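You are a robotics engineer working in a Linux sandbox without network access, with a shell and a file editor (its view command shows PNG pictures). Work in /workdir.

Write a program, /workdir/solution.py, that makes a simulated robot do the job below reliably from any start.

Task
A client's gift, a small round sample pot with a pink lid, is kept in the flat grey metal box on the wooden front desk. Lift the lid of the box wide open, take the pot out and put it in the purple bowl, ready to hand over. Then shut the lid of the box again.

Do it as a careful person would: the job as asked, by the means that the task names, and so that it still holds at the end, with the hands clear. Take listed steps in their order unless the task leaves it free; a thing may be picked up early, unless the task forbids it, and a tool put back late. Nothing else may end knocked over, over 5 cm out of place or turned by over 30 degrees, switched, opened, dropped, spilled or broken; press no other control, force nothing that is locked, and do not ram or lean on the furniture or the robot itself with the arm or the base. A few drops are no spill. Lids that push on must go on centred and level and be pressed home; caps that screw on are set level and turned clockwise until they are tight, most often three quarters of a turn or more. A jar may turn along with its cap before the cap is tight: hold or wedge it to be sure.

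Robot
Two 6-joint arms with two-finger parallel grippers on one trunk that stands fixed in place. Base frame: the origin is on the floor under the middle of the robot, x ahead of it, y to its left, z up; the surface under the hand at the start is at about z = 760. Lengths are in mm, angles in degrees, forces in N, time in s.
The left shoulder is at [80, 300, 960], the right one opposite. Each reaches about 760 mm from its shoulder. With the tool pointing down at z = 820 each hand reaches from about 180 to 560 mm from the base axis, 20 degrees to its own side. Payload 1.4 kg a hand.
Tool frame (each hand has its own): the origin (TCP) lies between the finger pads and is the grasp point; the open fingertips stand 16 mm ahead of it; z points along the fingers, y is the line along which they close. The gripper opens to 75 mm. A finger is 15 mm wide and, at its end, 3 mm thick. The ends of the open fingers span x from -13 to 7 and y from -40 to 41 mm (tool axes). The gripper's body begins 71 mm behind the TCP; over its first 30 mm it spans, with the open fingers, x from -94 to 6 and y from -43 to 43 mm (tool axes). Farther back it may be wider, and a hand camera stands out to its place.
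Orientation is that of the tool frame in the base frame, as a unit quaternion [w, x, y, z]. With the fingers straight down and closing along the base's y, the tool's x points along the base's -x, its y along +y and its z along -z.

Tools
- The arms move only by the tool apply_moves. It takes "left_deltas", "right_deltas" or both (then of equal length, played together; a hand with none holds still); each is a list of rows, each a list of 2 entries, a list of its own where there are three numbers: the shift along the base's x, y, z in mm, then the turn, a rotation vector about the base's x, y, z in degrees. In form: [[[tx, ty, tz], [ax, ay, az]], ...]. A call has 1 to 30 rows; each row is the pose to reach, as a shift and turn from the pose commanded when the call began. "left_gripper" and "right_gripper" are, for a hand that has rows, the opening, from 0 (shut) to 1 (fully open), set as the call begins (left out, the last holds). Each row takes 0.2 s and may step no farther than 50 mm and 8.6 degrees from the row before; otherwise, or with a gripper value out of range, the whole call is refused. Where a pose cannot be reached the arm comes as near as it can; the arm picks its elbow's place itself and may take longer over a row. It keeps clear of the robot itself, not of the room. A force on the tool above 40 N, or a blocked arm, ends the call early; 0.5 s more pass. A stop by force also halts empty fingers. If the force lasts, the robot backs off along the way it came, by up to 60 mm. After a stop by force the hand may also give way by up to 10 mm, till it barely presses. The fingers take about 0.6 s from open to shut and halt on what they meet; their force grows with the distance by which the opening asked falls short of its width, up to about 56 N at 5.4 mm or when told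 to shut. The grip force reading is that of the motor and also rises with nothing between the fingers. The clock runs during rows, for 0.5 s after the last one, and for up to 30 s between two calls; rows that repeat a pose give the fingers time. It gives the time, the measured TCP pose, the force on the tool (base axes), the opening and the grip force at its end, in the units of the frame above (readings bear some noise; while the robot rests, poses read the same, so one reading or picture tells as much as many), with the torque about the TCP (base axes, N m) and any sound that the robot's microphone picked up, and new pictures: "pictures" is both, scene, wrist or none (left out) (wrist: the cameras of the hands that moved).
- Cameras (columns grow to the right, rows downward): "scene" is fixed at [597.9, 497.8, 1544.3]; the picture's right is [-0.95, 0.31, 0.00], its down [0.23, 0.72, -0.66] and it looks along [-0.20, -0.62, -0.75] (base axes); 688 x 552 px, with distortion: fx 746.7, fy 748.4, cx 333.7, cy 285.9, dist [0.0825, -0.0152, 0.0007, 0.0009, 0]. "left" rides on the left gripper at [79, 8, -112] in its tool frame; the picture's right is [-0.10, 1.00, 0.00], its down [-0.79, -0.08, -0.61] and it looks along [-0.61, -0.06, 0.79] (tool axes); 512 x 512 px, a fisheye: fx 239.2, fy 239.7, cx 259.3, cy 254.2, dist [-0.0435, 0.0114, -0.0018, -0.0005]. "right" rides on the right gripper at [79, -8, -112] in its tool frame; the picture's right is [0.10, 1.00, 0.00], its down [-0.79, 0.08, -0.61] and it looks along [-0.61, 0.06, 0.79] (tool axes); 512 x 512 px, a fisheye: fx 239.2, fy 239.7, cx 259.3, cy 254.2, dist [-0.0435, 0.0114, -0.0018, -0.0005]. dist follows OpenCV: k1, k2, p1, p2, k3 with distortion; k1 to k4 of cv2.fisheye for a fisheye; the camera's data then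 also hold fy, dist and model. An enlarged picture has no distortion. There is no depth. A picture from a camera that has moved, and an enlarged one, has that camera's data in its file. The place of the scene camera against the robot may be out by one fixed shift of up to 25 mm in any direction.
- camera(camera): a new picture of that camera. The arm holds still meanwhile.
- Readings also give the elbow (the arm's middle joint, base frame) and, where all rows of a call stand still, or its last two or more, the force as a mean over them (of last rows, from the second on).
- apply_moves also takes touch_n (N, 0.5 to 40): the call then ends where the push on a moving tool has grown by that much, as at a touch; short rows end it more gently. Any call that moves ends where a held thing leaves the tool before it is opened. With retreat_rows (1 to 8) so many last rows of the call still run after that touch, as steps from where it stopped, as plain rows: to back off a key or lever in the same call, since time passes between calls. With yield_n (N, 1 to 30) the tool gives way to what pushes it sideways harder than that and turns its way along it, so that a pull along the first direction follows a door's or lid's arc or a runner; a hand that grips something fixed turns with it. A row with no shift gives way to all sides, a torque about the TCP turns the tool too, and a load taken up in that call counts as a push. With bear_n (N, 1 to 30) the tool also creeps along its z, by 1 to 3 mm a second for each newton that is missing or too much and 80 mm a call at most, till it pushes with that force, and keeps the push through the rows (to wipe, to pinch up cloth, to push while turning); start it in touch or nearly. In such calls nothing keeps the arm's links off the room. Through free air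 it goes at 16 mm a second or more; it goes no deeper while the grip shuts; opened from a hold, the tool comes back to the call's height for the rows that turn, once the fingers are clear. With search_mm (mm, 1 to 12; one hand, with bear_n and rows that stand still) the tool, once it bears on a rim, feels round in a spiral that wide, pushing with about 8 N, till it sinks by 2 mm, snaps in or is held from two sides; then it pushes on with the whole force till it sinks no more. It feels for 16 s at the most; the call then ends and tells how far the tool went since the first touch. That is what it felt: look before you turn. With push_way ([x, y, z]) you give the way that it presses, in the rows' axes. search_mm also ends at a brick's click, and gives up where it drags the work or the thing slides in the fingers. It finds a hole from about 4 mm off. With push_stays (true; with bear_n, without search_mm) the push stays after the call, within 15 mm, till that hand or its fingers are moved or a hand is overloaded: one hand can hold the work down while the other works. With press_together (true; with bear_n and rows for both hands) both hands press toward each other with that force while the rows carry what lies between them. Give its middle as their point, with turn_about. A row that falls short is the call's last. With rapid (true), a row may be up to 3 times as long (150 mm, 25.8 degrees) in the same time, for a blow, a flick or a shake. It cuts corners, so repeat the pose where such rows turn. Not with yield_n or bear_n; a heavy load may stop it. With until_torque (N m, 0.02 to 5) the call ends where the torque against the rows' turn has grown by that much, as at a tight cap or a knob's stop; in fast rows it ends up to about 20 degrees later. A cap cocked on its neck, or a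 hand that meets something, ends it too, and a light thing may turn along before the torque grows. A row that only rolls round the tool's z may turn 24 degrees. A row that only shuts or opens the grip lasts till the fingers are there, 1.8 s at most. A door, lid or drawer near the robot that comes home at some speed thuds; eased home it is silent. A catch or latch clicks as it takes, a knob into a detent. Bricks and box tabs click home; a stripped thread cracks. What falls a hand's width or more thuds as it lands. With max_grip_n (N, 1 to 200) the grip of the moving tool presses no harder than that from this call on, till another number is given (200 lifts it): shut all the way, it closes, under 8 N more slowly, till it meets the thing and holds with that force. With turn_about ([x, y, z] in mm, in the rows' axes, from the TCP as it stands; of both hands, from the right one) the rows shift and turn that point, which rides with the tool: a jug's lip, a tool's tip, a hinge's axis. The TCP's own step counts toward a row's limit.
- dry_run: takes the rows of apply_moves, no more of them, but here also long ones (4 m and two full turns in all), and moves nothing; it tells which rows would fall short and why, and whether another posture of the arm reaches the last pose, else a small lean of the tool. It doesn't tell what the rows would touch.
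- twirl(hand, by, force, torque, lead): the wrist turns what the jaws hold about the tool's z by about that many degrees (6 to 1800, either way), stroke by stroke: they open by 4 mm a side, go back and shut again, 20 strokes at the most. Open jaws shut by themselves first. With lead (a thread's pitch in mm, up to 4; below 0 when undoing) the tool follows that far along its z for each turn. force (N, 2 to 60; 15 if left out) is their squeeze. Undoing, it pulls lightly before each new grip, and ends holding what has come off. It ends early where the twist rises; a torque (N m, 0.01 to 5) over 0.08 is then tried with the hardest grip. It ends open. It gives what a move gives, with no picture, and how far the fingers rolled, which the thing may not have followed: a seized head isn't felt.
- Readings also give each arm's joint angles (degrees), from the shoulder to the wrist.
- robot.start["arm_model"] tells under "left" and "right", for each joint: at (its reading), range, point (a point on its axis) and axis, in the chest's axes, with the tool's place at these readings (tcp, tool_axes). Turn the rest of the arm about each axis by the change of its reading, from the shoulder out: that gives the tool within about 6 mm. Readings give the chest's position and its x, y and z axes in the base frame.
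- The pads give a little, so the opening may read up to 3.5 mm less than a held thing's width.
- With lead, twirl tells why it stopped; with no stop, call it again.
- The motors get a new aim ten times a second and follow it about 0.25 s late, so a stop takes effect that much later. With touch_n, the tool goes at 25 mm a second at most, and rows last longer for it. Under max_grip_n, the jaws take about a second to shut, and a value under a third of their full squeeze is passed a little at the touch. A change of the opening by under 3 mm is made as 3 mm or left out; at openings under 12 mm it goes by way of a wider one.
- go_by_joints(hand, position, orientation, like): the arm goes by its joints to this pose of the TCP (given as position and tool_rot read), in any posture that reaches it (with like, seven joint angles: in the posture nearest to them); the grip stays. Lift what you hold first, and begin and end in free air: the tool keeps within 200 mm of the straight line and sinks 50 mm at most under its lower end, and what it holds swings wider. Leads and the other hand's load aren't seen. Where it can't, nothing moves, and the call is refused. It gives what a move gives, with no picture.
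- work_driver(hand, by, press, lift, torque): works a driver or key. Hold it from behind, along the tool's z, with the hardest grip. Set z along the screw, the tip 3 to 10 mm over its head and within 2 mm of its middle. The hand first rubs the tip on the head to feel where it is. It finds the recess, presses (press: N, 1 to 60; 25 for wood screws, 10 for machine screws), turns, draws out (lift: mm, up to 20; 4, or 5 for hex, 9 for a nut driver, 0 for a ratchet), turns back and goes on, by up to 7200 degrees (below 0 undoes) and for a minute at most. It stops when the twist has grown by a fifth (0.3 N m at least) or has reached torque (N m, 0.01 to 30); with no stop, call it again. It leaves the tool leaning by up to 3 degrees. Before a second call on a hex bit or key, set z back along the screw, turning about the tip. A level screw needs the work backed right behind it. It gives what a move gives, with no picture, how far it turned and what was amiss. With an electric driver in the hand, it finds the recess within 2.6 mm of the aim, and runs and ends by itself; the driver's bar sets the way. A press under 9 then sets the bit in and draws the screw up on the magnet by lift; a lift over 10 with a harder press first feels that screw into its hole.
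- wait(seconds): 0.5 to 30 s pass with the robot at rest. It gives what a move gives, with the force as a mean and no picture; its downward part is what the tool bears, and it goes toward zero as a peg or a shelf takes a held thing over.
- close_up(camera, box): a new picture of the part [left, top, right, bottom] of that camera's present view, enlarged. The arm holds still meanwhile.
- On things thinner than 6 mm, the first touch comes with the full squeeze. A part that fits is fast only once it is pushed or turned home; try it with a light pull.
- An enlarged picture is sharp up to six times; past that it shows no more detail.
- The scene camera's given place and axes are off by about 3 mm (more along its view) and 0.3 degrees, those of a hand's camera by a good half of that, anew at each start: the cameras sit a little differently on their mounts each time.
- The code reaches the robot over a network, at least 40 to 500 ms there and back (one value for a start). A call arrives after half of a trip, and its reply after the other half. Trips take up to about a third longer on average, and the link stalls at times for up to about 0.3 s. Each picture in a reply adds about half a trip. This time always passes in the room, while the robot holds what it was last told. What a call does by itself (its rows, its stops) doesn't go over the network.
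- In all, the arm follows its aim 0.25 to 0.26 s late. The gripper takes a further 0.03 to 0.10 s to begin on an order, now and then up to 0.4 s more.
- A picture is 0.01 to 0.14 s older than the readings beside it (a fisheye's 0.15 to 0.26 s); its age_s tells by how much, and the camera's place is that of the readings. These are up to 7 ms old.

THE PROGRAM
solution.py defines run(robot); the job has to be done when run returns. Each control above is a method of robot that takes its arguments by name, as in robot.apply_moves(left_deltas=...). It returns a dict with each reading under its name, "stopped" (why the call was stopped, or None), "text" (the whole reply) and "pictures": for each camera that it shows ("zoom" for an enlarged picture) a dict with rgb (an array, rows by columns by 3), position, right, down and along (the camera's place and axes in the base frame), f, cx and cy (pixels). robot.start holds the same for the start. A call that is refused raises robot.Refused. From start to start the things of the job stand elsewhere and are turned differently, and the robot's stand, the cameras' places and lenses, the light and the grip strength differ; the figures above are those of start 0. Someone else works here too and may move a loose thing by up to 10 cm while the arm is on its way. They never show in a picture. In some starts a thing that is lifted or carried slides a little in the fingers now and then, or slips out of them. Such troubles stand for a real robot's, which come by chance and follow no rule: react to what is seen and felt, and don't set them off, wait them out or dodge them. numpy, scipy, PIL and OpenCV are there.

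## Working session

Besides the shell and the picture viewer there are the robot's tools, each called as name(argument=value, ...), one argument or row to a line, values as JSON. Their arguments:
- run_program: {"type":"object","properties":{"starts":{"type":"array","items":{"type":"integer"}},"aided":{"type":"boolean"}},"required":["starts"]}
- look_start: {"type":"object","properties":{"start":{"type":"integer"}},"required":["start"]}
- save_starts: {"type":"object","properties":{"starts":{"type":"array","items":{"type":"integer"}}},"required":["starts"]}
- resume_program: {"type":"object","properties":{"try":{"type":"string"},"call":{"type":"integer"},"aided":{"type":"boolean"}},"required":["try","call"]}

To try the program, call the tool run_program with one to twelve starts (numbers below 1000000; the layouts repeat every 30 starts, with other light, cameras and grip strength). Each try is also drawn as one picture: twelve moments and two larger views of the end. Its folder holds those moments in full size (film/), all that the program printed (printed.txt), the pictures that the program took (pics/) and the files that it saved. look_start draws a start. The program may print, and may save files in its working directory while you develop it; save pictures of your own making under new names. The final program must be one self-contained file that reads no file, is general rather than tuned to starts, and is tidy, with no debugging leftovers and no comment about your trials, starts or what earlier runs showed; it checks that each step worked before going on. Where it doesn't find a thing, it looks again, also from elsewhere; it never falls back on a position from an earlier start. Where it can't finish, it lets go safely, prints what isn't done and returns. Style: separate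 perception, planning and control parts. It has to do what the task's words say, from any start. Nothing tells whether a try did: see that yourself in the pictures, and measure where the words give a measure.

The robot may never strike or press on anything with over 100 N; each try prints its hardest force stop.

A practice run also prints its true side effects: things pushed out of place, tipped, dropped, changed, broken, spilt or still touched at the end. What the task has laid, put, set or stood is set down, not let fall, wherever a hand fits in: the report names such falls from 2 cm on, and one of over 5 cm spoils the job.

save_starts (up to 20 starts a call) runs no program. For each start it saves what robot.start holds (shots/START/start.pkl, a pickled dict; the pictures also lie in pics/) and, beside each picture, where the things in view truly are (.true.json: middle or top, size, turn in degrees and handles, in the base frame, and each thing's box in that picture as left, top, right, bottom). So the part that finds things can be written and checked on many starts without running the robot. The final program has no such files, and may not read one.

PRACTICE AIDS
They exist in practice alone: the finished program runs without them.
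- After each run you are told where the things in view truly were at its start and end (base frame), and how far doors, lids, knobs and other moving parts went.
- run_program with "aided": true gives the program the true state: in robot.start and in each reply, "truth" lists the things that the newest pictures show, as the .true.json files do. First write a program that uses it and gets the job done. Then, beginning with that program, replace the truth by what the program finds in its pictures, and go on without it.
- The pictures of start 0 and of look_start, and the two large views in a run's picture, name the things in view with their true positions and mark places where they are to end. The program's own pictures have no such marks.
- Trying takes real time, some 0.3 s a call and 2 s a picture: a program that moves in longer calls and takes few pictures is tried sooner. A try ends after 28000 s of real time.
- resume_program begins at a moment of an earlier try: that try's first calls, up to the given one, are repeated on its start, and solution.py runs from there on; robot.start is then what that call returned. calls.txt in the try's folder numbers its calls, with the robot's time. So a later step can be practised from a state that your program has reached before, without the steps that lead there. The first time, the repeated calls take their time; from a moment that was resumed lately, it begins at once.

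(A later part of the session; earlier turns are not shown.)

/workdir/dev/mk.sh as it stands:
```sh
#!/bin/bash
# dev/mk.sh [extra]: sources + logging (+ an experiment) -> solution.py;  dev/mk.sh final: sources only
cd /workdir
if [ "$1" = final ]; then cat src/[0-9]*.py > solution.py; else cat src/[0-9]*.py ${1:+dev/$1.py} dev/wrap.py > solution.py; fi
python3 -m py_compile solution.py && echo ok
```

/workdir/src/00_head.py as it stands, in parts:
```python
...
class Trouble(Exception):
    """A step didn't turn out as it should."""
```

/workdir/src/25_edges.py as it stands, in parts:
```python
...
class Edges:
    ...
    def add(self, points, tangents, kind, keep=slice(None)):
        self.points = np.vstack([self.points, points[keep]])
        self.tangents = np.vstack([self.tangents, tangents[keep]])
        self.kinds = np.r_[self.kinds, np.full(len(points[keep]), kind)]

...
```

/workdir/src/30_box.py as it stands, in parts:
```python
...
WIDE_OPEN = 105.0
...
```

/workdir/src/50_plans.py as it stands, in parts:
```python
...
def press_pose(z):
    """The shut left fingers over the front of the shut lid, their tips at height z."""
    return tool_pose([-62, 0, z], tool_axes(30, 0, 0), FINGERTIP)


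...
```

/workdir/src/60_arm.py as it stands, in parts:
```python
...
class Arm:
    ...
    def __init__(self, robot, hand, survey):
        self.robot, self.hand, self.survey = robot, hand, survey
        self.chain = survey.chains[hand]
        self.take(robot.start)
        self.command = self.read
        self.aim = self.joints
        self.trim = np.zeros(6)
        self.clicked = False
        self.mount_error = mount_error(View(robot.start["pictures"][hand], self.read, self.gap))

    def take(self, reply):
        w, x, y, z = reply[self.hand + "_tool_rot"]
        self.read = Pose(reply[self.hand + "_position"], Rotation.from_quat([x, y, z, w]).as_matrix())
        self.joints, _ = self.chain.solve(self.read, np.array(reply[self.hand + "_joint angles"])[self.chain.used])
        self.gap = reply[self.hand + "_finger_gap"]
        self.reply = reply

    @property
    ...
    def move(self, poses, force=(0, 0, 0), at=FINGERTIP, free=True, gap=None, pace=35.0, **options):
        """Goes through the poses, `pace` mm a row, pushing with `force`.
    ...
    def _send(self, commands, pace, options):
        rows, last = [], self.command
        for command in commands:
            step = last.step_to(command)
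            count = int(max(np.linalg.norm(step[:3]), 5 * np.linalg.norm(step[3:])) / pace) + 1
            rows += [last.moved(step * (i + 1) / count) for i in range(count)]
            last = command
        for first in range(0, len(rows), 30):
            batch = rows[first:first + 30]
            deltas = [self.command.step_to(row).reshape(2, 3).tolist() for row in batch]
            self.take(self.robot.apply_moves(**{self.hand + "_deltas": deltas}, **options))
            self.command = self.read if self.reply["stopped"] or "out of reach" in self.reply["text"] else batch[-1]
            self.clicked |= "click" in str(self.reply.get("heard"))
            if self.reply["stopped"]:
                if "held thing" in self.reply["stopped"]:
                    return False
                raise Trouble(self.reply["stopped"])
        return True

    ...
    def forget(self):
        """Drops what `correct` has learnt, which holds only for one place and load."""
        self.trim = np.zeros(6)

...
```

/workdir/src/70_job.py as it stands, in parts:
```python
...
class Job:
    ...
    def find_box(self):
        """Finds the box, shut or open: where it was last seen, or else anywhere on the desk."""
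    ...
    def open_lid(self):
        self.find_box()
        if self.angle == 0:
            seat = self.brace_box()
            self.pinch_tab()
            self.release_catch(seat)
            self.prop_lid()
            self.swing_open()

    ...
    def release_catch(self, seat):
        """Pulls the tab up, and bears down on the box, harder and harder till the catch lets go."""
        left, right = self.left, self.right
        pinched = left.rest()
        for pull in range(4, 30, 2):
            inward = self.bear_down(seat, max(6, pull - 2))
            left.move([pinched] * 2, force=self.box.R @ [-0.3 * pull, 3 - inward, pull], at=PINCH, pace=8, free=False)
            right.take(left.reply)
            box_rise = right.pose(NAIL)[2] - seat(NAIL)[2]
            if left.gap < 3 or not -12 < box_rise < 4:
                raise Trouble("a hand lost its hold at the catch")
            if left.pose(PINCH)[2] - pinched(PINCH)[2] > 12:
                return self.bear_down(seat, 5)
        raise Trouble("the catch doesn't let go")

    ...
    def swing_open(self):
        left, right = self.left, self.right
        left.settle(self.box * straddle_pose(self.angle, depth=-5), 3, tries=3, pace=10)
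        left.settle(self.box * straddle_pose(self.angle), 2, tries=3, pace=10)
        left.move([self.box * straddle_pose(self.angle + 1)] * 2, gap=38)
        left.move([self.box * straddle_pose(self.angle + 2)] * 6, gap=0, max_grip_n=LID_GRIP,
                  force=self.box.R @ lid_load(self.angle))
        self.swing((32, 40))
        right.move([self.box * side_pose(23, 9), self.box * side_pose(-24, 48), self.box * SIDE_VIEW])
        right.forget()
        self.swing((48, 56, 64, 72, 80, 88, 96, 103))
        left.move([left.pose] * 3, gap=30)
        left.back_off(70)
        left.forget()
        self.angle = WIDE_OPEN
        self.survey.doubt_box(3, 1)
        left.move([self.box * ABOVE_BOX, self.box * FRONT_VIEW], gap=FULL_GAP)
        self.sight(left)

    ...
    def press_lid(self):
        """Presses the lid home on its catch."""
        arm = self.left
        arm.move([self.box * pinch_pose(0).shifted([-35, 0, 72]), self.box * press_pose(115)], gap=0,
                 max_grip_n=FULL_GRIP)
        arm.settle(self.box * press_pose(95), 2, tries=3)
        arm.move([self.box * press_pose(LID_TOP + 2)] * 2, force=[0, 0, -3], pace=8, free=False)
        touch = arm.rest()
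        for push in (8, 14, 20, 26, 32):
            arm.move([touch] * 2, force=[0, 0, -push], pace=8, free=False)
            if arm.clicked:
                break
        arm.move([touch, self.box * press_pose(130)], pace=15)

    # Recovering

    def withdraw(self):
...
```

```bash
cd /workdir && cp -r src old/src_033 && python3 - <<'EOF'
import re
def sub(path,pairs):
    s=open(path).read()
    for a,b in pairs:
        assert a in s,(path,a)
        s=s.replace(a,b)
    open(path,'w').write(s)
sub('src/60_arm.py',[
("""        self.take(robot.start)
        self.command = self.read
        self.aim = self.joints
        self.trim = np.zeros(6)
        self.clicked = False
""","""        self.clicked = False
        self.note(robot.start)
        self.command = self.read
        self.aim = self.joints
        self.trim = np.zeros(6)
"""),
("""    def take(self, reply):
""","""    def note(self, reply):
        \"\"\"Takes in the readings of a reply.\"\"\"
"""),
("""        self.reply = reply
""","""        self.clicked |= "click" in str(reply.get("heard"))
        self.reply = reply
"""),
("""            self.clicked |= "click" in str(self.reply.get("heard"))
""",""),
("self.take(self.robot","self.note(self.robot"),
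])
sub('src/70_job.py',[
("right.take(left.reply)","right.note(left.reply)"),
("""        self.find_box()
        arm.clicked = False
""","""        self.find_box()
"""),
("""        left.forget()
        self.angle = WIDE_OPEN
""","""        left.forget()
        self.angle, left.clicked = WIDE_OPEN, False
"""),
("""        arm.move([touch, self.box * press_pose(130)], pace=15)
""","""        arm.move([touch, self.box * press_pose(130)], pace=15)
        if not arm.clicked:
            raise Trouble("the catch doesn't click")
"""),
])
EOF
grep -n "\.take(\|def take" src/*
cat > dev/e21.py <<'EOF'


# ---- practice only: one made-up trouble at each step, to exercise withdraw ----
_bx=lambda:int([x['centre'][0] for x in G['robot'].start['truth'] if x['name']=='mask bowl'][0])
PLAN={447:('pinch_tab','lay_lid_down'),406:('release_catch','swing_shut'),471:('prop_lid','swing97'),467:('swing32','brace_box'),422:('swing48',)}
FIRED=set()
def _inject(name):
    f=getattr(Job,name)
    def g(self,*a,**k):
        key=name
        if name=='swing':
            key='swing%d'%a[0][0]
            if key in PLAN.get(_bx(),()) and key not in FIRED:a=(a[0][:3],)+a[1:]
        o=f(self,*a,**k)
        if key in PLAN.get(_bx(),()) and key not in FIRED:
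            FIRED.add(key);raise Trouble('made up after '+key)
        return o
    setattr(Job,name,g)
for _n in 'brace_box pinch_tab release_catch prop_lid swing swing_shut lay_lid_down'.split():_inject(_n)
EOF
dev/mk.sh e21
```

```text
src/70_job.py:299:        self.take(seen, grasp.shifted(seen.p - pot.p))
src/70_job.py:301:    def take(self, pot, grasp):
ok
```

run_program(
  starts=[61,62,63,64,65],
  aided=true,
)

```text
start 61: the program ran to its end; ended at 335 s after 237 calls; force stops 0; side effects: none; picture: runs/034_start61/film.png
truly, at the start (base frame, mm): cash box lid middle [528.0, 121.0, 836.0], turned to -0.0 degrees (shut 0.0, open 105.0); mask bowl middle [447.0, -90.0, 788.0], turned 142.0 degrees; gift card middle [420.0, -310.0, 760.0], turned -100.0 degrees; body tape measure middle [416.0, 350.0, 768.0], turned -180.0 degrees; tube of hand cream middle [520.0, 350.0, 825.0], turned -100.0 degrees; cash box middle [530.0, 121.0, 786.0], turned -90.0 degrees; receipt printer feed button middle [649.0, -325.0, 891.0], slid to -0.0 (shut 0.0, open 2.0); card reader middle [534.0, 88.0, 804.0], turned 180.0 degrees; dust cloth middle [462.0, 548.0, 763.0], its own corners [[372.0, 660.0, 763.0], [349.0, 464.0, 764.0], [546.0, 440.0, 764.0], [569.0, 636.0, 764.0]], 100% lying open; receipt printer middle [720.0, -280.0, 824.0], turned -90.0 degrees; front desk left top drawer middle [490.0, 490.0, 621.0], slid to 0.0 (shut 0.0, open 343.0); receipt printer paper lid middle [745.0, -280.0, 879.0], turned to -0.0 degrees (shut 0.0, open 95.0); aroma diffuser power switch middle [625.0, -546.0, 786.0], turned to -7.0 degrees (shut -7.0, open 7.0); aroma diffuser lid middle [703.0, -520.0, 879.0], turned to -0.0 degrees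 (shut 0.0, open 100.0); aroma diffuser middle [696.0, -520.0, 815.0], turned -90.0 degrees; tissue box middle [770.0, 320.0, 796.0], turned -88.0 degrees
truly, at the end (base frame, mm): cash box lid middle [529.0, 124.0, 836.0], turned to -0.0 degrees (shut 0.0, open 105.0); sample pot of cream middle [442.0, -90.0, 773.0], turned 153.0 degrees; mask bowl middle [447.0, -90.0, 788.0], turned 142.0 degrees; body tape measure middle [416.0, 350.0, 768.0], turned -180.0 degrees; tube of hand cream middle [520.0, 350.0, 825.0], turned -100.0 degrees; gift card middle [420.0, -310.0, 760.0], turned -100.0 degrees; receipt printer feed button middle [649.0, -325.0, 891.0], slid to -0.0 (shut 0.0, open 2.0); dust cloth middle [462.0, 548.0, 763.0], its own corners [[372.0, 660.0, 763.0], [349.0, 464.0, 764.0], [546.0, 440.0, 764.0], [569.0, 636.0, 764.0]], 100% lying open; cash box middle [531.0, 124.0, 786.0], turned -90.0 degrees; receipt printer paper lid middle [745.0, -280.0, 879.0], turned to -0.0 degrees (shut 0.0, open 95.0); receipt printer middle [720.0, -280.0, 824.0], turned -90.0 degrees; aroma diffuser power switch middle [625.0, -546.0, 786.0], turned to -7.0 degrees (shut -7.0, open 7.0); aroma diffuser lid middle [703.0, -520.0, 879.0], turned to -0.0 degrees (shut 0.0, open 100.0); tube of foot balm middle [733.0, -339.0, 1225.0], turned -85.0 degrees; jar of night cream middle [746.0, 348.0, 1185.0], turned -75.0 degrees; jar of sugar scrub middle [748.0, 267.0, 1185.0], turned -74.0 degrees
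truly, parts that move: cash box lid turns from 0 (shut) to 105 (open) degrees: -0 at the start, -0 to 105 on the way, -0 at the end; receipt printer feed button slides from 0 (shut) to 2 (open) mm: -0 at the start, -0 to -0 on the way, -0 at the end; front desk left top drawer slides from 0 (shut) to 343 (open) mm: 0 at the start, 0 to 0 on the way, 0 at the end; receipt printer paper lid turns from 0 (shut) to 95 (open) degrees: -0 at the start, -0 to -0 on the way, -0 at the end; aroma diffuser power switch turns from -7 (shut) to 7 (open) degrees: -7 at the start, -7 to -7 on the way, -7 at the end; aroma diffuser lid turns from 0 (shut) to 100 (open) degrees: -0 at the start, -0 to -0 on the way, -0 at the end; front desk right top drawer slides from 0 (shut) to 343 (open) mm: 0 at the start, 0 to 0 on the way, 0 at the end; card reader enter key slides from 0 (shut) to 2 (open) mm: -0 at the start, -0 to -0 on the way, -0 at the end
Trouble: made up after pinch_tab
Trouble: made up after lay_lid_down

start 62: the program ran to its end; ended at 330 s after 249 calls; force stops 0; side effects: none; picture: runs/034_start62/film.png
truly, at the start (base frame, mm): cash box lid middle [478.0, 121.0, 836.0], turned to -0.0 degrees (shut 0.0, open 105.0); mask bowl middle [406.0, -194.0, 788.0], turned 27.0 degrees; tube of hand cream middle [470.0, 350.0, 825.0], turned -100.0 degrees; gift card middle [370.0, -310.0, 760.0], turned -100.0 degrees; body tape measure middle [366.0, 350.0, 768.0], turned -180.0 degrees; receipt printer feed button middle [599.0, -325.0, 891.0], slid to -0.0 (shut 0.0, open 2.0); cash box middle [480.0, 121.0, 786.0], turned -90.0 degrees; card reader middle [484.0, 88.0, 804.0], turned 180.0 degrees; dust cloth middle [412.0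, 548.0, 763.0], its own corners [[322.0, 660.0, 763.0], [299.0, 464.0, 764.0], [496.0, 440.0, 764.0], [519.0, 636.0, 764.0]], 100% lying open; receipt printer middle [670.0, -280.0, 824.0], turned -90.0 degrees; receipt printer paper lid middle [695.0, -280.0, 879.0], turned to -0.0 degrees (shut 0.0, open 95.0); aroma diffuser power switch middle [575.0, -546.0, 786.0], turned to -7.0 degrees (shut -7.0, open 7.0); front desk left top drawer middle [440.0, 490.0, 621.0], slid to 0.0 (shut 0.0, open 343.0); aroma diffuser lid middle [653.0, -520.0, 879.0], turned to -0.0 degrees (shut 0.0, open 100.0); aroma diffuser middle [646.0, -520.0, 815.0], turned -90.0 degrees; tissue box middle [720.0, 320.0, 796.0], turned -88.0 degrees
truly, at the end (base frame, mm): cash box lid middle [478.0, 125.0, 836.0], turned to -0.0 degrees (shut 0.0, open 105.0); sample pot of cream middle [402.0, -195.0, 773.0], turned 156.0 degrees; mask bowl middle [406.0, -194.0, 788.0], turned 27.0 degrees; tube of hand cream middle [470.0, 350.0, 825.0], turned -100.0 degrees; body tape measure middle [366.0, 350.0, 768.0], turned -180.0 degrees; gift card middle [370.0, -310.0, 760.0], turned -100.0 degrees; receipt printer feed button middle [599.0, -325.0, 891.0], slid to -0.0 (shut 0.0, open 2.0); cash box middle [480.0, 125.0, 786.0], turned -91.0 degrees; dust cloth middle [412.0, 548.0, 763.0], its own corners [[322.0, 660.0, 763.0], [299.0, 464.0, 764.0], [496.0, 440.0, 764.0], [519.0, 636.0, 764.0]], 100% lying open; receipt printer paper lid middle [695.0, -280.0, 879.0], turned to -0.0 degrees (shut 0.0, open 95.0); receipt printer middle [670.0, -280.0, 824.0], turned -90.0 degrees; jar of night cream middle [696.0, 348.0, 1185.0], turned -75.0 degrees; tube of foot balm middle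 [683.0, -339.0, 1225.0], turned -85.0 degrees; aroma diffuser lid middle [653.0, -520.0, 879.0], turned to -0.0 degrees (shut 0.0, open 100.0); jar of sugar scrub middle [698.0, 267.0, 1185.0], turned -74.0 degrees; aroma diffuser power switch middle [575.0, -546.0, 786.0], turned to -7.0 degrees (shut -7.0, open 7.0)
truly, parts that move: cash box lid turns from 0 (shut) to 105 (open) degrees: -0 at the start, -0 to 105 on the way, -0 at the end; receipt printer feed button slides from 0 (shut) to 2 (open) mm: -0 at the start, -0 to -0 on the way, -0 at the end; receipt printer paper lid turns from 0 (shut) to 95 (open) degrees: -0 at the start, -0 to -0 on the way, -0 at the end; aroma diffuser power switch turns from -7 (shut) to 7 (open) degrees: -7 at the start, -7 to -7 on the way, -7 at the end; front desk left top drawer slides from 0 (shut) to 343 (open) mm: 0 at the start, 0 to 0 on the way, 0 at the end; aroma diffuser lid turns from 0 (shut) to 100 (open) degrees: -0 at the start, -0 to -0 on the way, -0 at the end; front desk right top drawer slides from 0 (shut) to 343 (open) mm: 0 at the start, 0 to 0 on the way, 0 at the end; card reader five key slides from 0 (shut) to 2 (open) mm: -0 at the start, -0 to -0 on the way, -0 at the end
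Trouble: made up after release_catch
Trouble: made up after swing_shut

start 63: the program ran to its end; ended at 415 s after 312 calls; force stops 0; side effects: none; picture: runs/034_start63/film.png
truly, at the start (base frame, mm): cash box lid middle [528.0, 121.0, 836.0], turned to -0.0 degrees (shut 0.0, open 105.0); mask bowl middle [471.0, -179.0, 788.0], turned -21.0 degrees; gift card middle [420.0, -310.0, 760.0], turned -100.0 degrees; body tape measure middle [416.0, 350.0, 768.0], turned -180.0 degrees; tube of hand cream middle [520.0, 350.0, 825.0], turned -100.0 degrees; cash box middle [530.0, 121.0, 786.0], turned -90.0 degrees; receipt printer feed button middle [649.0, -325.0, 891.0], slid to -0.0 (shut 0.0, open 2.0); card reader middle [534.0, 88.0, 804.0], turned 180.0 degrees; dust cloth middle [462.0, 548.0, 763.0], its own corners [[372.0, 660.0, 763.0], [349.0, 464.0, 764.0], [546.0, 440.0, 764.0], [569.0, 636.0, 764.0]], 100% lying open; front desk right top drawer middle [490.0, -450.0, 621.0], slid to 0.0 (shut 0.0, open 343.0); receipt printer middle [720.0, -280.0, 824.0], turned -90.0 degrees; front desk left top drawer middle [490.0, 490.0, 621.0], slid to 0.0 (shut 0.0, open 343.0); aroma diffuser power switch middle [625.0, -546.0, 786.0], turned to -7.0 degrees (shut -7.0, open 7.0); receipt printer paper lid middle [745.0, -280.0, 879.0], turned to -0.0 degrees (shut 0.0, open 95.0); aroma diffuser lid middle [703.0, -520.0, 879.0], turned to -0.0 degrees (shut 0.0, open 100.0); aroma diffuser middle [696.0, -520.0, 815.0], turned -90.0 degrees
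truly, at the end (base frame, mm): cash box lid middle [528.0, 125.0, 836.0], turned to -0.0 degrees (shut 0.0, open 105.0); sample pot of cream middle [465.0, -182.0, 773.0], turned 167.0 degrees; mask bowl middle [471.0, -179.0, 788.0], turned -21.0 degrees; body tape measure middle [416.0, 350.0, 768.0], turned -180.0 degrees; tube of hand cream middle [520.0, 350.0, 825.0], turned -100.0 degrees; gift card middle [420.0, -310.0, 760.0], turned -100.0 degrees; dust cloth middle [462.0, 548.0, 763.0], its own corners [[372.0, 660.0, 763.0], [349.0, 464.0, 764.0], [546.0, 440.0, 764.0], [569.0, 636.0, 764.0]], 100% lying open; cash box middle [530.0, 125.0, 786.0], turned -91.0 degrees; receipt printer paper lid middle [745.0, -280.0, 879.0], turned to -0.0 degrees (shut 0.0, open 95.0); receipt printer middle [720.0, -280.0, 824.0], turned -90.0 degrees; aroma diffuser power switch middle [625.0, -546.0, 786.0], turned to -7.0 degrees (shut -7.0, open 7.0); jar of night cream middle [746.0, 348.0, 1185.0], turned -75.0 degrees; aroma diffuser lid middle [703.0, -520.0, 879.0], turned to -0.0 degrees (shut 0.0, open 100.0); tube of foot balm middle [733.0, -339.0, 1225.0], turned -85.0 degrees; jar of sugar scrub middle [748.0, 267.0, 1185.0], turned -74.0 degrees; front desk right top drawer middle [490.0, -450.0, 621.0], slid to 0.0 (shut 0.0, open 343.0)
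truly, parts that move: cash box lid turns from 0 (shut) to 105 (open) degrees: -0 at the start, -0 to 105 on the way, -0 at the end; receipt printer feed button slides from 0 (shut) to 2 (open) mm: -0 at the start, -0 to -0 on the way, -0 at the end; front desk right top drawer slides from 0 (shut) to 343 (open) mm: 0 at the start, 0 to 0 on the way, 0 at the end; front desk left top drawer slides from 0 (shut) to 343 (open) mm: 0 at the start, 0 to 0 on the way, 0 at the end; aroma diffuser power switch turns from -7 (shut) to 7 (open) degrees: -7 at the start, -7 to -7 on the way, -7 at the end; receipt printer paper lid turns from 0 (shut) to 95 (open) degrees: -0 at the start, -0 to -0 on the way, -0 at the end; aroma diffuser lid turns from 0 (shut) to 100 (open) degrees: -0 at the start, -0 to -0 on the way, -0 at the end; card reader five key slides from 0 (shut) to 2 (open) mm: -0 at the start, -0 to -0 on the way, -0 at the end
Trouble: made up after prop_lid
Trouble: made up after swing97

start 64: the program ran to its end; ended at 590 s after 386 calls; force stops 0; side effects: none; picture: runs/034_start64/film.png
truly, at the start (base frame, mm): cash box lid middle [528.0, 121.0, 836.0], turned to -0.0 degrees (shut 0.0, open 105.0); mask bowl middle [467.0, -97.0, 788.0], turned 163.0 degrees; gift card middle [420.0, -310.0, 760.0], turned -100.0 degrees; body tape measure middle [416.0, 350.0, 768.0], turned -180.0 degrees; tube of hand cream middle [520.0, 350.0, 825.0], turned -100.0 degrees; cash box middle [530.0, 121.0, 786.0], turned -90.0 degrees; receipt printer feed button middle [649.0, -325.0, 891.0], slid to -0.0 (shut 0.0, open 2.0); card reader middle [534.0, 88.0, 804.0], turned 180.0 degrees; dust cloth middle [462.0, 548.0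, 763.0], its own corners [[372.0, 660.0, 763.0], [349.0, 464.0, 764.0], [546.0, 440.0, 764.0], [569.0, 636.0, 764.0]], 100% lying open; front desk right top drawer middle [490.0, -450.0, 621.0], slid to 0.0 (shut 0.0, open 343.0); receipt printer middle [720.0, -280.0, 824.0], turned -90.0 degrees; receipt printer paper lid middle [745.0, -280.0, 879.0], turned to -0.0 degrees (shut 0.0, open 95.0); aroma diffuser power switch middle [625.0, -546.0, 786.0], turned to -7.0 degrees (shut -7.0, open 7.0); aroma diffuser lid middle [703.0, -520.0, 879.0], turned to -0.0 degrees (shut 0.0, open 100.0); aroma diffuser middle [696.0, -520.0, 815.0], turned -90.0 degrees; tissue box middle [770.0, 320.0, 796.0], turned -88.0 degrees
truly, at the end (base frame, mm): cash box lid middle [528.0, 130.0, 836.0], turned to -0.0 degrees (shut 0.0, open 105.0); sample pot of cream middle [464.0, -99.0, 773.0], turned 164.0 degrees; mask bowl middle [467.0, -97.0, 788.0], turned 163.0 degrees; tube of hand cream middle [520.0, 350.0, 825.0], turned -100.0 degrees; body tape measure middle [416.0, 350.0, 768.0], turned -180.0 degrees; gift card middle [420.0, -310.0, 760.0], turned -100.0 degrees; cash box middle [530.0, 129.0, 786.0], turned -92.0 degrees; dust cloth middle [462.0, 548.0, 763.0], its own corners [[372.0, 660.0, 763.0], [349.0, 464.0, 764.0], [546.0, 440.0, 764.0], [569.0, 636.0, 764.0]], 100% lying open; receipt printer paper lid middle [745.0, -280.0, 879.0], turned to -0.0 degrees (shut 0.0, open 95.0); receipt printer middle [720.0, -280.0, 824.0], turned -90.0 degrees; jar of night cream middle [746.0, 348.0, 1185.0], turned -75.0 degrees; jar of sugar scrub middle [748.0, 267.0, 1185.0], turned -74.0 degrees; aroma diffuser power switch middle [625.0, -546.0, 786.0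], turned to -7.0 degrees (shut -7.0, open 7.0); lid of the jar of night cream middle [746.0, 348.0, 1208.0], turned -75.0 degrees; aroma diffuser lid middle [703.0, -520.0, 879.0], turned to -0.0 degrees (shut 0.0, open 100.0); jar of night cream middle [747.0, 428.0, 1185.0], turned -83.0 degrees
truly, parts that move: cash box lid turns from 0 (shut) to 105 (open) degrees: -0 at the start, -0 to 105 on the way, -0 at the end; receipt printer feed button slides from 0 (shut) to 2 (open) mm: -0 at the start, -0 to -0 on the way, -0 at the end; front desk right top drawer slides from 0 (shut) to 343 (open) mm: 0 at the start, 0 to 0 on the way, 0 at the end; receipt printer paper lid turns from 0 (shut) to 95 (open) degrees: -0 at the start, -0 to -0 on the way, -0 at the end; aroma diffuser power switch turns from -7 (shut) to 7 (open) degrees: -7 at the start, -7 to -7 on the way, -7 at the end; aroma diffuser lid turns from 0 (shut) to 100 (open) degrees: -0 at the start, -0 to -0 on the way, -0 at the end; front desk left top drawer slides from 0 (shut) to 343 (open) mm: 0 at the start, 0 to 0 on the way, 0 at the end; card reader five key slides from 0 (shut) to 2 (open) mm: -0 at the start, -0 to -0 on the way, -0 at the end
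Trouble: made up after brace_box
Trouble: made up after swing32
Trouble: the fingers missed the pot
Trouble: the pot isn't where it was

start 65: the program ran to its end; ended at 335 s after 270 calls; force stops 0; side effects: none; picture: runs/034_start65/film.png
truly, at the start (base frame, mm): cash box lid middle [528.0, 71.0, 836.0], turned to -0.0 degrees (shut 0.0, open 105.0); mask bowl middle [422.0, -177.0, 788.0], turned -180.0 degrees; body tape measure middle [416.0, 300.0, 768.0], turned -180.0 degrees; gift card middle [420.0, -360.0, 760.0], turned -100.0 degrees; tube of hand cream middle [520.0, 300.0, 825.0], turned -100.0 degrees; dust cloth middle [462.0, 498.0, 763.0], its own corners [[372.0, 610.0, 763.0], [349.0, 414.0, 764.0], [546.0, 390.0, 764.0], [569.0, 586.0, 764.0]], 100% lying open; receipt printer feed button middle [649.0, -375.0, 891.0], slid to -0.0 (shut 0.0, open 2.0); cash box middle [530.0, 71.0, 786.0], turned -90.0 degrees; card reader middle [534.0, 38.0, 804.0], turned 180.0 degrees; receipt printer middle [720.0, -330.0, 824.0], turned -90.0 degrees; receipt printer paper lid middle [745.0, -330.0, 879.0], turned to -0.0 degrees (shut 0.0, open 95.0); aroma diffuser power switch middle [625.0, -596.0, 786.0], turned to -7.0 degrees (shut -7.0, open 7.0); tissue box middle [770.0, 270.0, 796.0], turned -88.0 degrees; aroma diffuser lid middle [703.0, -570.0, 879.0], turned to -0.0 degrees (shut 0.0, open 100.0); aroma diffuser middle [696.0, -570.0, 815.0], turned -90.0 degrees
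truly, at the end (base frame, mm): cash box lid middle [527.0, 75.0, 836.0], turned to -0.0 degrees (shut 0.0, open 105.0); sample pot of cream middle [420.0, -178.0, 773.0], turned 158.0 degrees; mask bowl middle [422.0, -177.0, 788.0], turned -180.0 degrees; tube of hand cream middle [520.0, 300.0, 825.0], turned -100.0 degrees; body tape measure middle [416.0, 300.0, 768.0], turned -180.0 degrees; gift card middle [420.0, -360.0, 760.0], turned -100.0 degrees; receipt printer feed button middle [649.0, -375.0, 891.0], slid to -0.0 (shut 0.0, open 2.0); dust cloth middle [462.0, 498.0, 763.0], its own corners [[372.0, 610.0, 763.0], [349.0, 414.0, 764.0], [546.0, 390.0, 764.0], [569.0, 586.0, 764.0]], 100% lying open; cash box middle [529.0, 75.0, 786.0], turned -91.0 degrees; receipt printer paper lid middle [745.0, -330.0, 879.0], turned to -0.0 degrees (shut 0.0, open 95.0); receipt printer middle [720.0, -330.0, 824.0], turned -90.0 degrees; jar of night cream middle [746.0, 298.0, 1185.0], turned -75.0 degrees; jar of night cream middle [747.0, 378.0, 1185.0], turned -83.0 degrees; tube of sun cream middle [732.0, -256.0, 1225.0], turned -92.0 degrees; front desk left top drawer middle [490.0, 440.0, 621.0], slid to 0.0 (shut 0.0, open 343.0); tube of foot balm middle [733.0, -389.0, 1225.0], turned -85.0 degrees
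truly, parts that move: cash box lid turns from 0 (shut) to 105 (open) degrees: -0 at the start, -0 to 105 on the way, -0 at the end; receipt printer feed button slides from 0 (shut) to 2 (open) mm: -0 at the start, -0 to -0 on the way, -0 at the end; receipt printer paper lid turns from 0 (shut) to 95 (open) degrees: -0 at the start, -0 to -0 on the way, -0 at the end; aroma diffuser power switch turns from -7 (shut) to 7 (open) degrees: -7 at the start, -7 to -7 on the way, -7 at the end; aroma diffuser lid turns from 0 (shut) to 100 (open) degrees: -0 at the start, -0 to -0 on the way, -0 at the end; front desk right top drawer slides from 0 (shut) to 343 (open) mm: 0 at the start, 0 to 0 on the way, 0 at the end; front desk left top drawer slides from 0 (shut) to 343 (open) mm: 0 at the start, 0 to 0 on the way, 0 at the end; card reader five key slides from 0 (shut) to 2 (open) mm: -0 at the start, -0 to -0 on the way, -0 at the end
Trouble: made up after swing48
```

```bash
cd /workdir && sed -n '/swing_open t=/,/pot_is_in_bowl/p' runs/034_start64/dev.txt | sed 's/ bowl \[[^]]*\]//; s/\.0\([],]\)/\1/g; s/piv \[[^]]*\] //' | cut -c1-150; grep -h "HEARD" runs/034_start6*/dev.txt
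```

```text
 225 swing_open t=328 lid 105.0 off [-19.9   0.2   0.2] pot [507, 153, 802] tilt 15 gaps 74.9 0.0
 229   look [-0.3 -0.8 -0.2 -0.   0.1 -0.2] maha 0.8 share 0.86
 229 find_box t=335 lid 105.0 off [-19.8   0.6   0.2] pot [507, 153, 802] tilt 15 gaps 74.9 0.0
 232   look [-2.5  0.2  3.6 -0.  -0.  -0. ] maha 1.1 share 0.84
 233   fit_pot [ 0.8 -0.8  1.5] [-1.3  2.2  9.7] share 0.99 cpu 0.4
 234 pot_in_box t=344 lid 105.0 off [-20.3   1.2   0.3] pot [507, 153, 802] tilt 15 gaps 74.9 0.0
 237   look [-6.8 -0.1  1.7  0.8 -1.2 -0.8] maha 1.9 share 0.76
 239   fit_bowl [ 6.9 -1.3  0.1] [-0.1 -0.  10. ] share 0.48 cpu 0.8
 242   look [-7.3 -2.3  0.5  0.2  0.3  0. ] maha 1.8 share 0.79
 245   follow_pot [ 0.6 -2.   0.7] [-1.3  2.1  9.7] share 0.82 cpu 0.5
 247   nudge [ 1. 10. 12. -5.  2.  1.] [  0.   5.  14. -12.   2.  -1.] [ -0.8  -2.  -11.4]
 248   nudge [ 0.  5. -2.  7.  0.  2.] [ 0.  8. -2.  5.  0.  2.] [-1.9 -1.8 -8.2]
 251   follow_pot [ 1.8 -3.5  0.3] [-1.3  2.1  9.7] share 0.76 cpu 0.5
 252   nudge [-1. -1.  2.  1.  0. -0.] [-0. -0.  3. -0.  2.  1.] [-0.2 -1.7 -1.8]
 253   nudge [ 0. 13.  0.  0.  0.  0.] [-1. 15. -9.  7.  1.  0.] [ -0.4  -2.6 -11.4]
 254   nudge [0. 7. 0. 0. 0. 0.] [ 0. 12. -8.  8.  2.  0.] [-1.8 -2.1 -9.6]
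 255   nudge [0. 3. 0. 0. 0. 0.] [ 0. -1.  5. -6. -1.  0.] [ 0.   0.3 -1.3]
 256   nudge [0. 2. 0. 0. 0. 0.] [-0. -0. 14. -8.  1. -0.] [-1.5 -2.8 -6.8]
 257   nudge [ -0. -45.  -0.  -0.  -0.  -0.] [ -1. -27.  -7.   6.  -1.   2.] [ 4.5  5.2 31.7]
 257 pick FAILED Trouble('the fingers missed the pot') t=382 lid 105.0 off [-16.2   5.3   0.3] pot [507, 153, 802] tilt 15 gaps 74.9 47.9
 263 withdraw t=394 lid 105.0 off [-16.2   5.3   0.3] pot [507, 153, 802] tilt 15 gaps 74.9 67.6
 267   look [ 4.8 -0.7 -0.9 -0.1  0.5  0.3] maha 1.6 share 0.86
 267 find_box t=399 lid 105.0 off [-17.7   6.5   0.4] pot [507, 153, 802] tilt 15 gaps 74.9 67.6
 270   look [-1.5  0.6  2.6 -0.   0.1 -0.1] maha 0.8 share 0.83
 271   fit_pot [1.5 1.7 3.1] [-3.4 -4.7  8.2] share 0.60 cpu 1.3
 272 pot_in_box t=409 lid 105.0 off [-17.8   6.6   0.4] pot [507, 153, 802] tilt 15 gaps 74.9 67.6
 275   look [-0.9  0.3 -0.9  0.3 -0.7 -0.1] maha 0.9 share 0.85
 277   fit_bowl [ 6.3 -1.5  0.7] [-0.1 -0.  10. ] share 0.44 cpu 0.7
 280   look [-3.8 -3.7  0.3 -0.1  0.   0.1] maha 1.4 share 0.82
 283   follow_pot None  share 0.59 cpu 0.5
 283 pick FAILED Trouble("the pot isn't where it was") t=423 lid 105.0 off [-17.    8.2   0.4] pot [507, 153, 802] tilt 15 gaps 74.9 47.9
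 289 withdraw t=436 lid 105.0 off [-17.    8.2   0.4] pot [507, 153, 802] tilt 15 gaps 74.9 67.6
 293   look [ 4.5 -1.2 -0.8 -0.1  0.4  0.3] maha 1.5 share 0.87
 293 find_box t=440 lid 105.0 off [-18.1   9.1   0.5] pot [507, 153, 802] tilt 15 gaps 74.9 67.6
 296   look [-1.3  1.1  2.3 -0.1  0.2 -0.1] maha 0.8 share 0.82
 297   fit_pot [ 0.3 -1.8  2.2] [-1.2  2.2  9.7] share 0.97 cpu 0.4
 298 pot_in_box t=450 lid 105.0 off [-18.1   9.1   0.5] pot [507, 153, 802] tilt 15 gaps 74.9 67.6
 301   look [-1.1  1.6 -1.2  0.3 -0.6 -0.2] maha 0.9 share 0.80
 303   fit_bowl [ 6.9 -1.7  0.7] [-0.1 -0.  10. ] share 0.40 cpu 0.7
 306   look [-3.7 -2.3  0.8 -0.1  0.2 -0.1] maha 1.2 share 0.78
 309   follow_pot [-0.  -2.9  1.7] [-1.1  2.6  9.6] share 0.88 cpu 0.5
 311   nudge [-1.  8.  7. -8.  1.  1.] [ -1.   3.  18. -22.   1.  -0.] [  1.3  -0.7 -10.3]
 312   nudge [  0.   5. -11.  14.  -0.   1.] [ 1.  2. -4.  6.  1.  1.] [-1.3 -0.6 -1.6]
 315   follow_pot [-0.1 -3.   1.4] [-1.1  2.6  9.6] share 0.82 cpu 0.5
 316   nudge [ 0. 15.  0.  0.  0.  0.] [-1. 13. -7.  7. -1.  2.] [ -1.8  -2.4 -12. ]
 317   nudge [0. 9. 0. 0. 0. 0.] [ 0. 10.  1. -0.  1.  0.] [ -1.6  -2.1 -11.4]
 318   nudge [0. 3. 0. 0. 0. 0.] [-1.  4.  3. -3. -1. -1.] [-0.1 -1.4 -5.4]
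 318   grip 0 elbow 43 axes z [ 5.6  3.2 -7.6] tip-pot [-0.8 -1.4  8.7]
 320   nudge [ -0. -44.  -0.  -0.  -0.  -0.] [ -1. -29.   3.   1.  -1.  -1.] [ 3.5  3.3 28.8]
 320 pick t=490 lid 105.0 off [-17.6  10.1   0.5] pot [509, 158, 830] tilt 14 gaps 74.9 29.6
 324   fit_bowl [ 5.8 -4.  -0.6] [ 0.1 -0.  10. ] share 0.53 cpu 0.6
 327   nudge [ 0. 12.  6. -5.  2. -2.] [  1.   8.  15. -15.   3.  -1.] [ -4.5  -2.9 -11.9]
 328   nudge [ 0. 19.  0.  0.  0.  0.] [-0. 22. -1.  2. -0. -0.] [ -6.   -3.3 -17.1]
 329   nudge [0. 6. 0. 0. 0. 0.] [-0.  8. -3.  4.  0. -1.] [-1.4 -1.2 -5. ]
 330   nudge [0. 4. 0. 0. 0. 0.] [-0.  0.  0. -2.  0. -0.] [ 0.4  0.  -0.1]
 331   nudge [0. 4. 0. 0. 0. 0.] [ 0.  4.  0. -0. -1.  1.] [-1.2 -0.3 -2.8]
 331   grip 43.0 elbow 100 axes z [ 3.6  2.  -9.1] tip-pot [ 9.6 -2.2  5. ]
 333   nudge [ -0. -45.  -0.  -0.  -0.  -0.] [  0. -32.   2.  -0.   0.   1.] [ 7.1  3.8 23.3]
 334 set_down t=510 lid 105.0 off [-17.6  10.1   0.5] pot [464, -99, 773] tilt 0 gaps 74.9 42.6
 334 place t=510 lid 105.0 off [-17.6  10.1   0.5] pot [464, -99, 773] tilt 0 gaps 74.9 42.6
 337   fit_bowl [ 4.5 -3.3  0.8] [ 0.1 -0.  10. ] share 0.47 cpu 0.7
 338   fit_pot [ 5.9 -1.1 -3.1] [ 0.2  0.  10. ] share 0.98 cpu 0.3
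 338 pot_is_in_bowl t=512 lid 105.0 off [-17.6  10.1   0.5] pot [464, -99, 773] tilt 0 gaps 74.9 74.9
   HEARD 211 click
   HEARD 60 click
   HEARD 228 click
   HEARD 80 click
   HEARD 298 click
   HEARD 127 click
   HEARD 372 click
   HEARD 85 click
   HEARD 256 click
```

```bash
cd /workdir && dev/mk.sh
```

```text
ok
```

run_program(
  starts=[66,67,68,69,70,71,72,73,74,75,76,77],
  aided=true,
)

```text
start 66: the program ran to its end; ended at 305 s after 190 calls; force stops 0; side effects: none; picture: runs/035_start66/film.png
truly, at the start (base frame, mm): cash box lid middle [528.0, 121.0, 836.0], turned to -0.0 degrees (shut 0.0, open 105.0); mask bowl middle [451.0, -134.0, 788.0], turned -169.0 degrees; gift card middle [420.0, -310.0, 760.0], turned -100.0 degrees; body tape measure middle [416.0, 350.0, 768.0], turned -180.0 degrees; tube of hand cream middle [520.0, 350.0, 825.0], turned -100.0 degrees; cash box middle [530.0, 121.0, 786.0], turned -90.0 degrees; receipt printer feed button middle [649.0, -325.0, 891.0], slid to -0.0 (shut 0.0, open 2.0); card reader middle [534.0, 88.0, 804.0], turned 180.0 degrees; dust cloth middle [462.0, 548.0, 763.0], its own corners [[372.0, 660.0, 763.0], [349.0, 464.0, 764.0], [546.0, 440.0, 764.0], [569.0, 636.0, 764.0]], 100% lying open; receipt printer middle [720.0, -280.0, 824.0], turned -90.0 degrees; front desk left top drawer middle [490.0, 490.0, 621.0], slid to 0.0 (shut 0.0, open 343.0); aroma diffuser power switch middle [625.0, -546.0, 786.0], turned to -7.0 degrees (shut -7.0, open 7.0); receipt printer paper lid middle [745.0, -280.0, 879.0], turned to -0.0 degrees (shut 0.0, open 95.0); aroma diffuser lid middle [703.0, -520.0, 879.0], turned to -0.0 degrees (shut 0.0, open 100.0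); aroma diffuser middle [696.0, -520.0, 815.0], turned -90.0 degrees; tissue box middle [770.0, 320.0, 796.0], turned -88.0 degrees
truly, at the end (base frame, mm): cash box lid middle [528.0, 124.0, 836.0], turned to -0.0 degrees (shut 0.0, open 105.0); sample pot of cream middle [450.0, -136.0, 773.0], turned 168.0 degrees; mask bowl middle [451.0, -134.0, 788.0], turned -169.0 degrees; body tape measure middle [416.0, 350.0, 768.0], turned -180.0 degrees; tube of hand cream middle [520.0, 350.0, 825.0], turned -100.0 degrees; gift card middle [420.0, -310.0, 760.0], turned -100.0 degrees; receipt printer feed button middle [649.0, -325.0, 891.0], slid to -0.0 (shut 0.0, open 2.0); dust cloth middle [462.0, 548.0, 763.0], its own corners [[372.0, 660.0, 763.0], [349.0, 464.0, 764.0], [546.0, 440.0, 764.0], [569.0, 636.0, 764.0]], 100% lying open; cash box middle [531.0, 124.0, 786.0], turned -91.0 degrees; receipt printer paper lid middle [745.0, -280.0, 879.0], turned to -0.0 degrees (shut 0.0, open 95.0); receipt printer middle [720.0, -280.0, 824.0], turned -90.0 degrees; aroma diffuser power switch middle [625.0, -546.0, 786.0], turned to -7.0 degrees (shut -7.0, open 7.0); aroma diffuser lid middle [703.0, -520.0, 879.0], turned to -0.0 degrees (shut 0.0, open 100.0); tube of foot balm middle [733.0, -339.0, 1225.0], turned -85.0 degrees; jar of night cream middle [746.0, 348.0, 1185.0], turned -75.0 degrees; tube of sun cream middle [732.0, -206.0, 1225.0], turned -92.0 degrees
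truly, parts that move: cash box lid turns from 0 (shut) to 105 (open) degrees: -0 at the start, -0 to 105 on the way, -0 at the end; receipt printer feed button slides from 0 (shut) to 2 (open) mm: -0 at the start, -0 to -0 on the way, -0 at the end; front desk left top drawer slides from 0 (shut) to 343 (open) mm: 0 at the start, 0 to 0 on the way, 0 at the end; aroma diffuser power switch turns from -7 (shut) to 7 (open) degrees: -7 at the start, -7 to -7 on the way, -7 at the end; receipt printer paper lid turns from 0 (shut) to 95 (open) degrees: -0 at the start, -0 to -0 on the way, -0 at the end; aroma diffuser lid turns from 0 (shut) to 100 (open) degrees: -0 at the start, -0 to -0 on the way, -0 at the end; front desk right top drawer slides from 0 (shut) to 343 (open) mm: 0 at the start, 0 to 0 on the way, 0 at the end; card reader enter key slides from 0 (shut) to 2 (open) mm: -0 at the start, -0 to -0 on the way, -0 at the end

start 67: the program ran to its end; ended at 283 s after 190 calls; force stops 0; side effects: none; picture: runs/035_start67/film.png
truly, at the start (base frame, mm): cash box lid middle [578.0, 121.0, 836.0], turned to -0.0 degrees (shut 0.0, open 105.0); mask bowl middle [495.0, -171.0, 788.0], turned 52.0 degrees; gift card middle [470.0, -310.0, 760.0], turned -100.0 degrees; body tape measure middle [466.0, 350.0, 768.0], turned -180.0 degrees; tube of hand cream middle [570.0, 350.0, 825.0], turned -100.0 degrees; cash box middle [580.0, 121.0, 786.0], turned -90.0 degrees; dust cloth middle [512.0, 548.0, 763.0], its own corners [[422.0, 660.0, 763.0], [399.0, 464.0, 764.0], [596.0, 440.0, 764.0], [619.0, 636.0, 764.0]], 100% lying open; receipt printer feed button middle [699.0, -325.0, 891.0], slid to -0.0 (shut 0.0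, open 2.0); card reader middle [584.0, 88.0, 804.0], turned 180.0 degrees; front desk right top drawer middle [540.0, -450.0, 621.0], slid to 0.0 (shut 0.0, open 343.0); front desk left top drawer middle [540.0, 490.0, 621.0], slid to 0.0 (shut 0.0, open 343.0); receipt printer middle [770.0, -280.0, 824.0], turned -90.0 degrees; aroma diffuser power switch middle [675.0, -546.0, 786.0], turned to -7.0 degrees (shut -7.0, open 7.0); receipt printer paper lid middle [795.0, -280.0, 879.0], turned to -0.0 degrees (shut 0.0, open 95.0); aroma diffuser lid middle [753.0, -520.0, 879.0], turned to -0.0 degrees (shut 0.0, open 100.0); aroma diffuser middle [746.0, -520.0, 815.0], turned -90.0 degrees
truly, at the end (base frame, mm): cash box lid middle [578.0, 124.0, 836.0], turned to -0.0 degrees (shut 0.0, open 105.0); sample pot of cream middle [491.0, -174.0, 773.0], turned 152.0 degrees; mask bowl middle [495.0, -171.0, 788.0], turned 52.0 degrees; body tape measure middle [466.0, 350.0, 768.0], turned -180.0 degrees; gift card middle [470.0, -310.0, 760.0], turned -100.0 degrees; tube of hand cream middle [570.0, 350.0, 825.0], turned -100.0 degrees; receipt printer feed button middle [699.0, -325.0, 891.0], slid to -0.0 (shut 0.0, open 2.0); dust cloth middle [512.0, 548.0, 763.0], its own corners [[422.0, 660.0, 763.0], [399.0, 464.0, 764.0], [596.0, 440.0, 764.0], [619.0, 636.0, 764.0]], 100% lying open; cash box middle [580.0, 124.0, 786.0], turned -91.0 degrees; receipt printer middle [770.0, -280.0, 824.0], turned -90.0 degrees; receipt printer paper lid middle [795.0, -280.0, 879.0], turned to -0.0 degrees (shut 0.0, open 95.0); front desk right top drawer middle [540.0, -450.0, 621.0], slid to 0.0 (shut 0.0, open 343.0); aroma diffuser power switch middle [675.0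, -546.0, 786.0], turned to -7.0 degrees (shut -7.0, open 7.0); front desk left top drawer middle [540.0, 490.0, 621.0], slid to 0.0 (shut 0.0, open 343.0)
truly, parts that move: cash box lid turns from 0 (shut) to 105 (open) degrees: -0 at the start, -0 to 105 on the way, -0 at the end; receipt printer feed button slides from 0 (shut) to 2 (open) mm: -0 at the start, -0 to -0 on the way, -0 at the end; front desk right top drawer slides from 0 (shut) to 343 (open) mm: 0 at the start, 0 to 0 on the way, 0 at the end; front desk left top drawer slides from 0 (shut) to 343 (open) mm: 0 at the start, 0 to 0 on the way, 0 at the end; aroma diffuser power switch turns from -7 (shut) to 7 (open) degrees: -7 at the start, -7 to -7 on the way, -7 at the end; receipt printer paper lid turns from 0 (shut) to 95 (open) degrees: -0 at the start, -0 to -0 on the way, -0 at the end; aroma diffuser lid turns from 0 (shut) to 100 (open) degrees: -0 at the start, -0 to -0 on the way, -0 at the end; card reader enter key slides from 0 (shut) to 2 (open) mm: -0 at the start, -0 to -0 on the way, -0 at the end

start 68: the program ran to its end; ended at 276 s after 177 calls; force stops 0; side effects: none; picture: runs/035_start68/film.png
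truly, at the start (base frame, mm): cash box lid middle [478.0, 171.0, 836.0], turned to -0.0 degrees (shut 0.0, open 105.0); mask bowl middle [380.0, -139.0, 788.0], turned -57.0 degrees; gift card middle [370.0, -260.0, 760.0], turned -100.0 degrees; tube of hand cream middle [470.0, 400.0, 825.0], turned -100.0 degrees; body tape measure middle [366.0, 400.0, 768.0], turned -180.0 degrees; cash box middle [480.0, 171.0, 786.0], turned -90.0 degrees; receipt printer feed button middle [599.0, -275.0, 891.0], slid to -0.0 (shut 0.0, open 2.0); card reader middle [484.0, 138.0, 804.0], turned 180.0 degrees; aroma diffuser power switch middle [575.0, -496.0, 786.0], turned to -7.0 degrees (shut -7.0, open 7.0); front desk right top drawer middle [440.0, -400.0, 621.0], slid to 0.0 (shut 0.0, open 343.0); receipt printer middle [670.0, -230.0, 824.0], turned -90.0 degrees; aroma diffuser lid middle [653.0, -470.0, 879.0], turned to -0.0 degrees (shut 0.0, open 100.0); receipt printer paper lid middle [695.0, -230.0, 879.0], turned to -0.0 degrees (shut 0.0, open 95.0); aroma diffuser middle [646.0, -470.0, 815.0], turned -90.0 degrees; dust cloth middle [412.0, 598.0, 763.0], its own corners [[322.0, 710.0, 763.0], [299.0, 514.0, 764.0], [496.0, 490.0, 764.0], [519.0, 686.0, 764.0]], 100% lying open; tissue box middle [720.0, 370.0, 796.0], turned -88.0 degrees
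truly, at the end (base frame, mm): cash box lid middle [480.0, 173.0, 836.0], turned to -0.0 degrees (shut 0.0, open 105.0); sample pot of cream middle [376.0, -143.0, 773.0], turned 159.0 degrees; mask bowl middle [380.0, -139.0, 788.0], turned -57.0 degrees; tube of hand cream middle [470.0, 400.0, 825.0], turned -100.0 degrees; body tape measure middle [366.0, 400.0, 768.0], turned -180.0 degrees; receipt printer feed button middle [599.0, -275.0, 891.0], slid to -0.0 (shut 0.0, open 2.0); gift card middle [370.0, -260.0, 760.0], turned -100.0 degrees; cash box middle [482.0, 173.0, 786.0], turned -91.0 degrees; aroma diffuser lid middle [653.0, -470.0, 879.0], turned to -0.0 degrees (shut 0.0, open 100.0); receipt printer paper lid middle [695.0, -230.0, 879.0], turned to -0.0 degrees (shut 0.0, open 95.0); aroma diffuser power switch middle [575.0, -496.0, 786.0], turned to -7.0 degrees (shut -7.0, open 7.0); receipt printer middle [670.0, -230.0, 824.0], turned -90.0 degrees; dust cloth middle [412.0, 598.0, 763.0], its own corners [[322.0, 710.0, 763.0], [299.0, 514.0, 764.0], [496.0, 490.0, 764.0], [519.0, 686.0, 764.0]], 100% lying open; tube of foot balm middle [683.0, -289.0, 1225.0], turned -85.0 degrees; jar of sugar scrub middle [698.0, 317.0, 1185.0], turned -74.0 degrees; tube of foot balm middle [682.0, -357.0, 1225.0], turned -94.0 degrees
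truly, parts that move: cash box lid turns from 0 (shut) to 105 (open) degrees: -0 at the start, -0 to 105 on the way, -0 at the end; receipt printer feed button slides from 0 (shut) to 2 (open) mm: -0 at the start, -0 to -0 on the way, -0 at the end; aroma diffuser power switch turns from -7 (shut) to 7 (open) degrees: -7 at the start, -7 to -7 on the way, -7 at the end; front desk right top drawer slides from 0 (shut) to 343 (open) mm: 0 at the start, 0 to 0 on the way, 0 at the end; aroma diffuser lid turns from 0 (shut) to 100 (open) degrees: -0 at the start, -0 to -0 on the way, -0 at the end; receipt printer paper lid turns from 0 (shut) to 95 (open) degrees: -0 at the start, -0 to -0 on the way, -0 at the end; front desk left top drawer slides from 0 (shut) to 343 (open) mm: 0 at the start, 0 to 0 on the way, 0 at the end; card reader five key slides from 0 (shut) to 2 (open) mm: -0 at the start, -0 to -0 on the way, -0 at the end

start 69: the program ran to its end; ended at 272 s after 189 calls; force stops 0; side effects: none; picture: runs/035_start69/film.png
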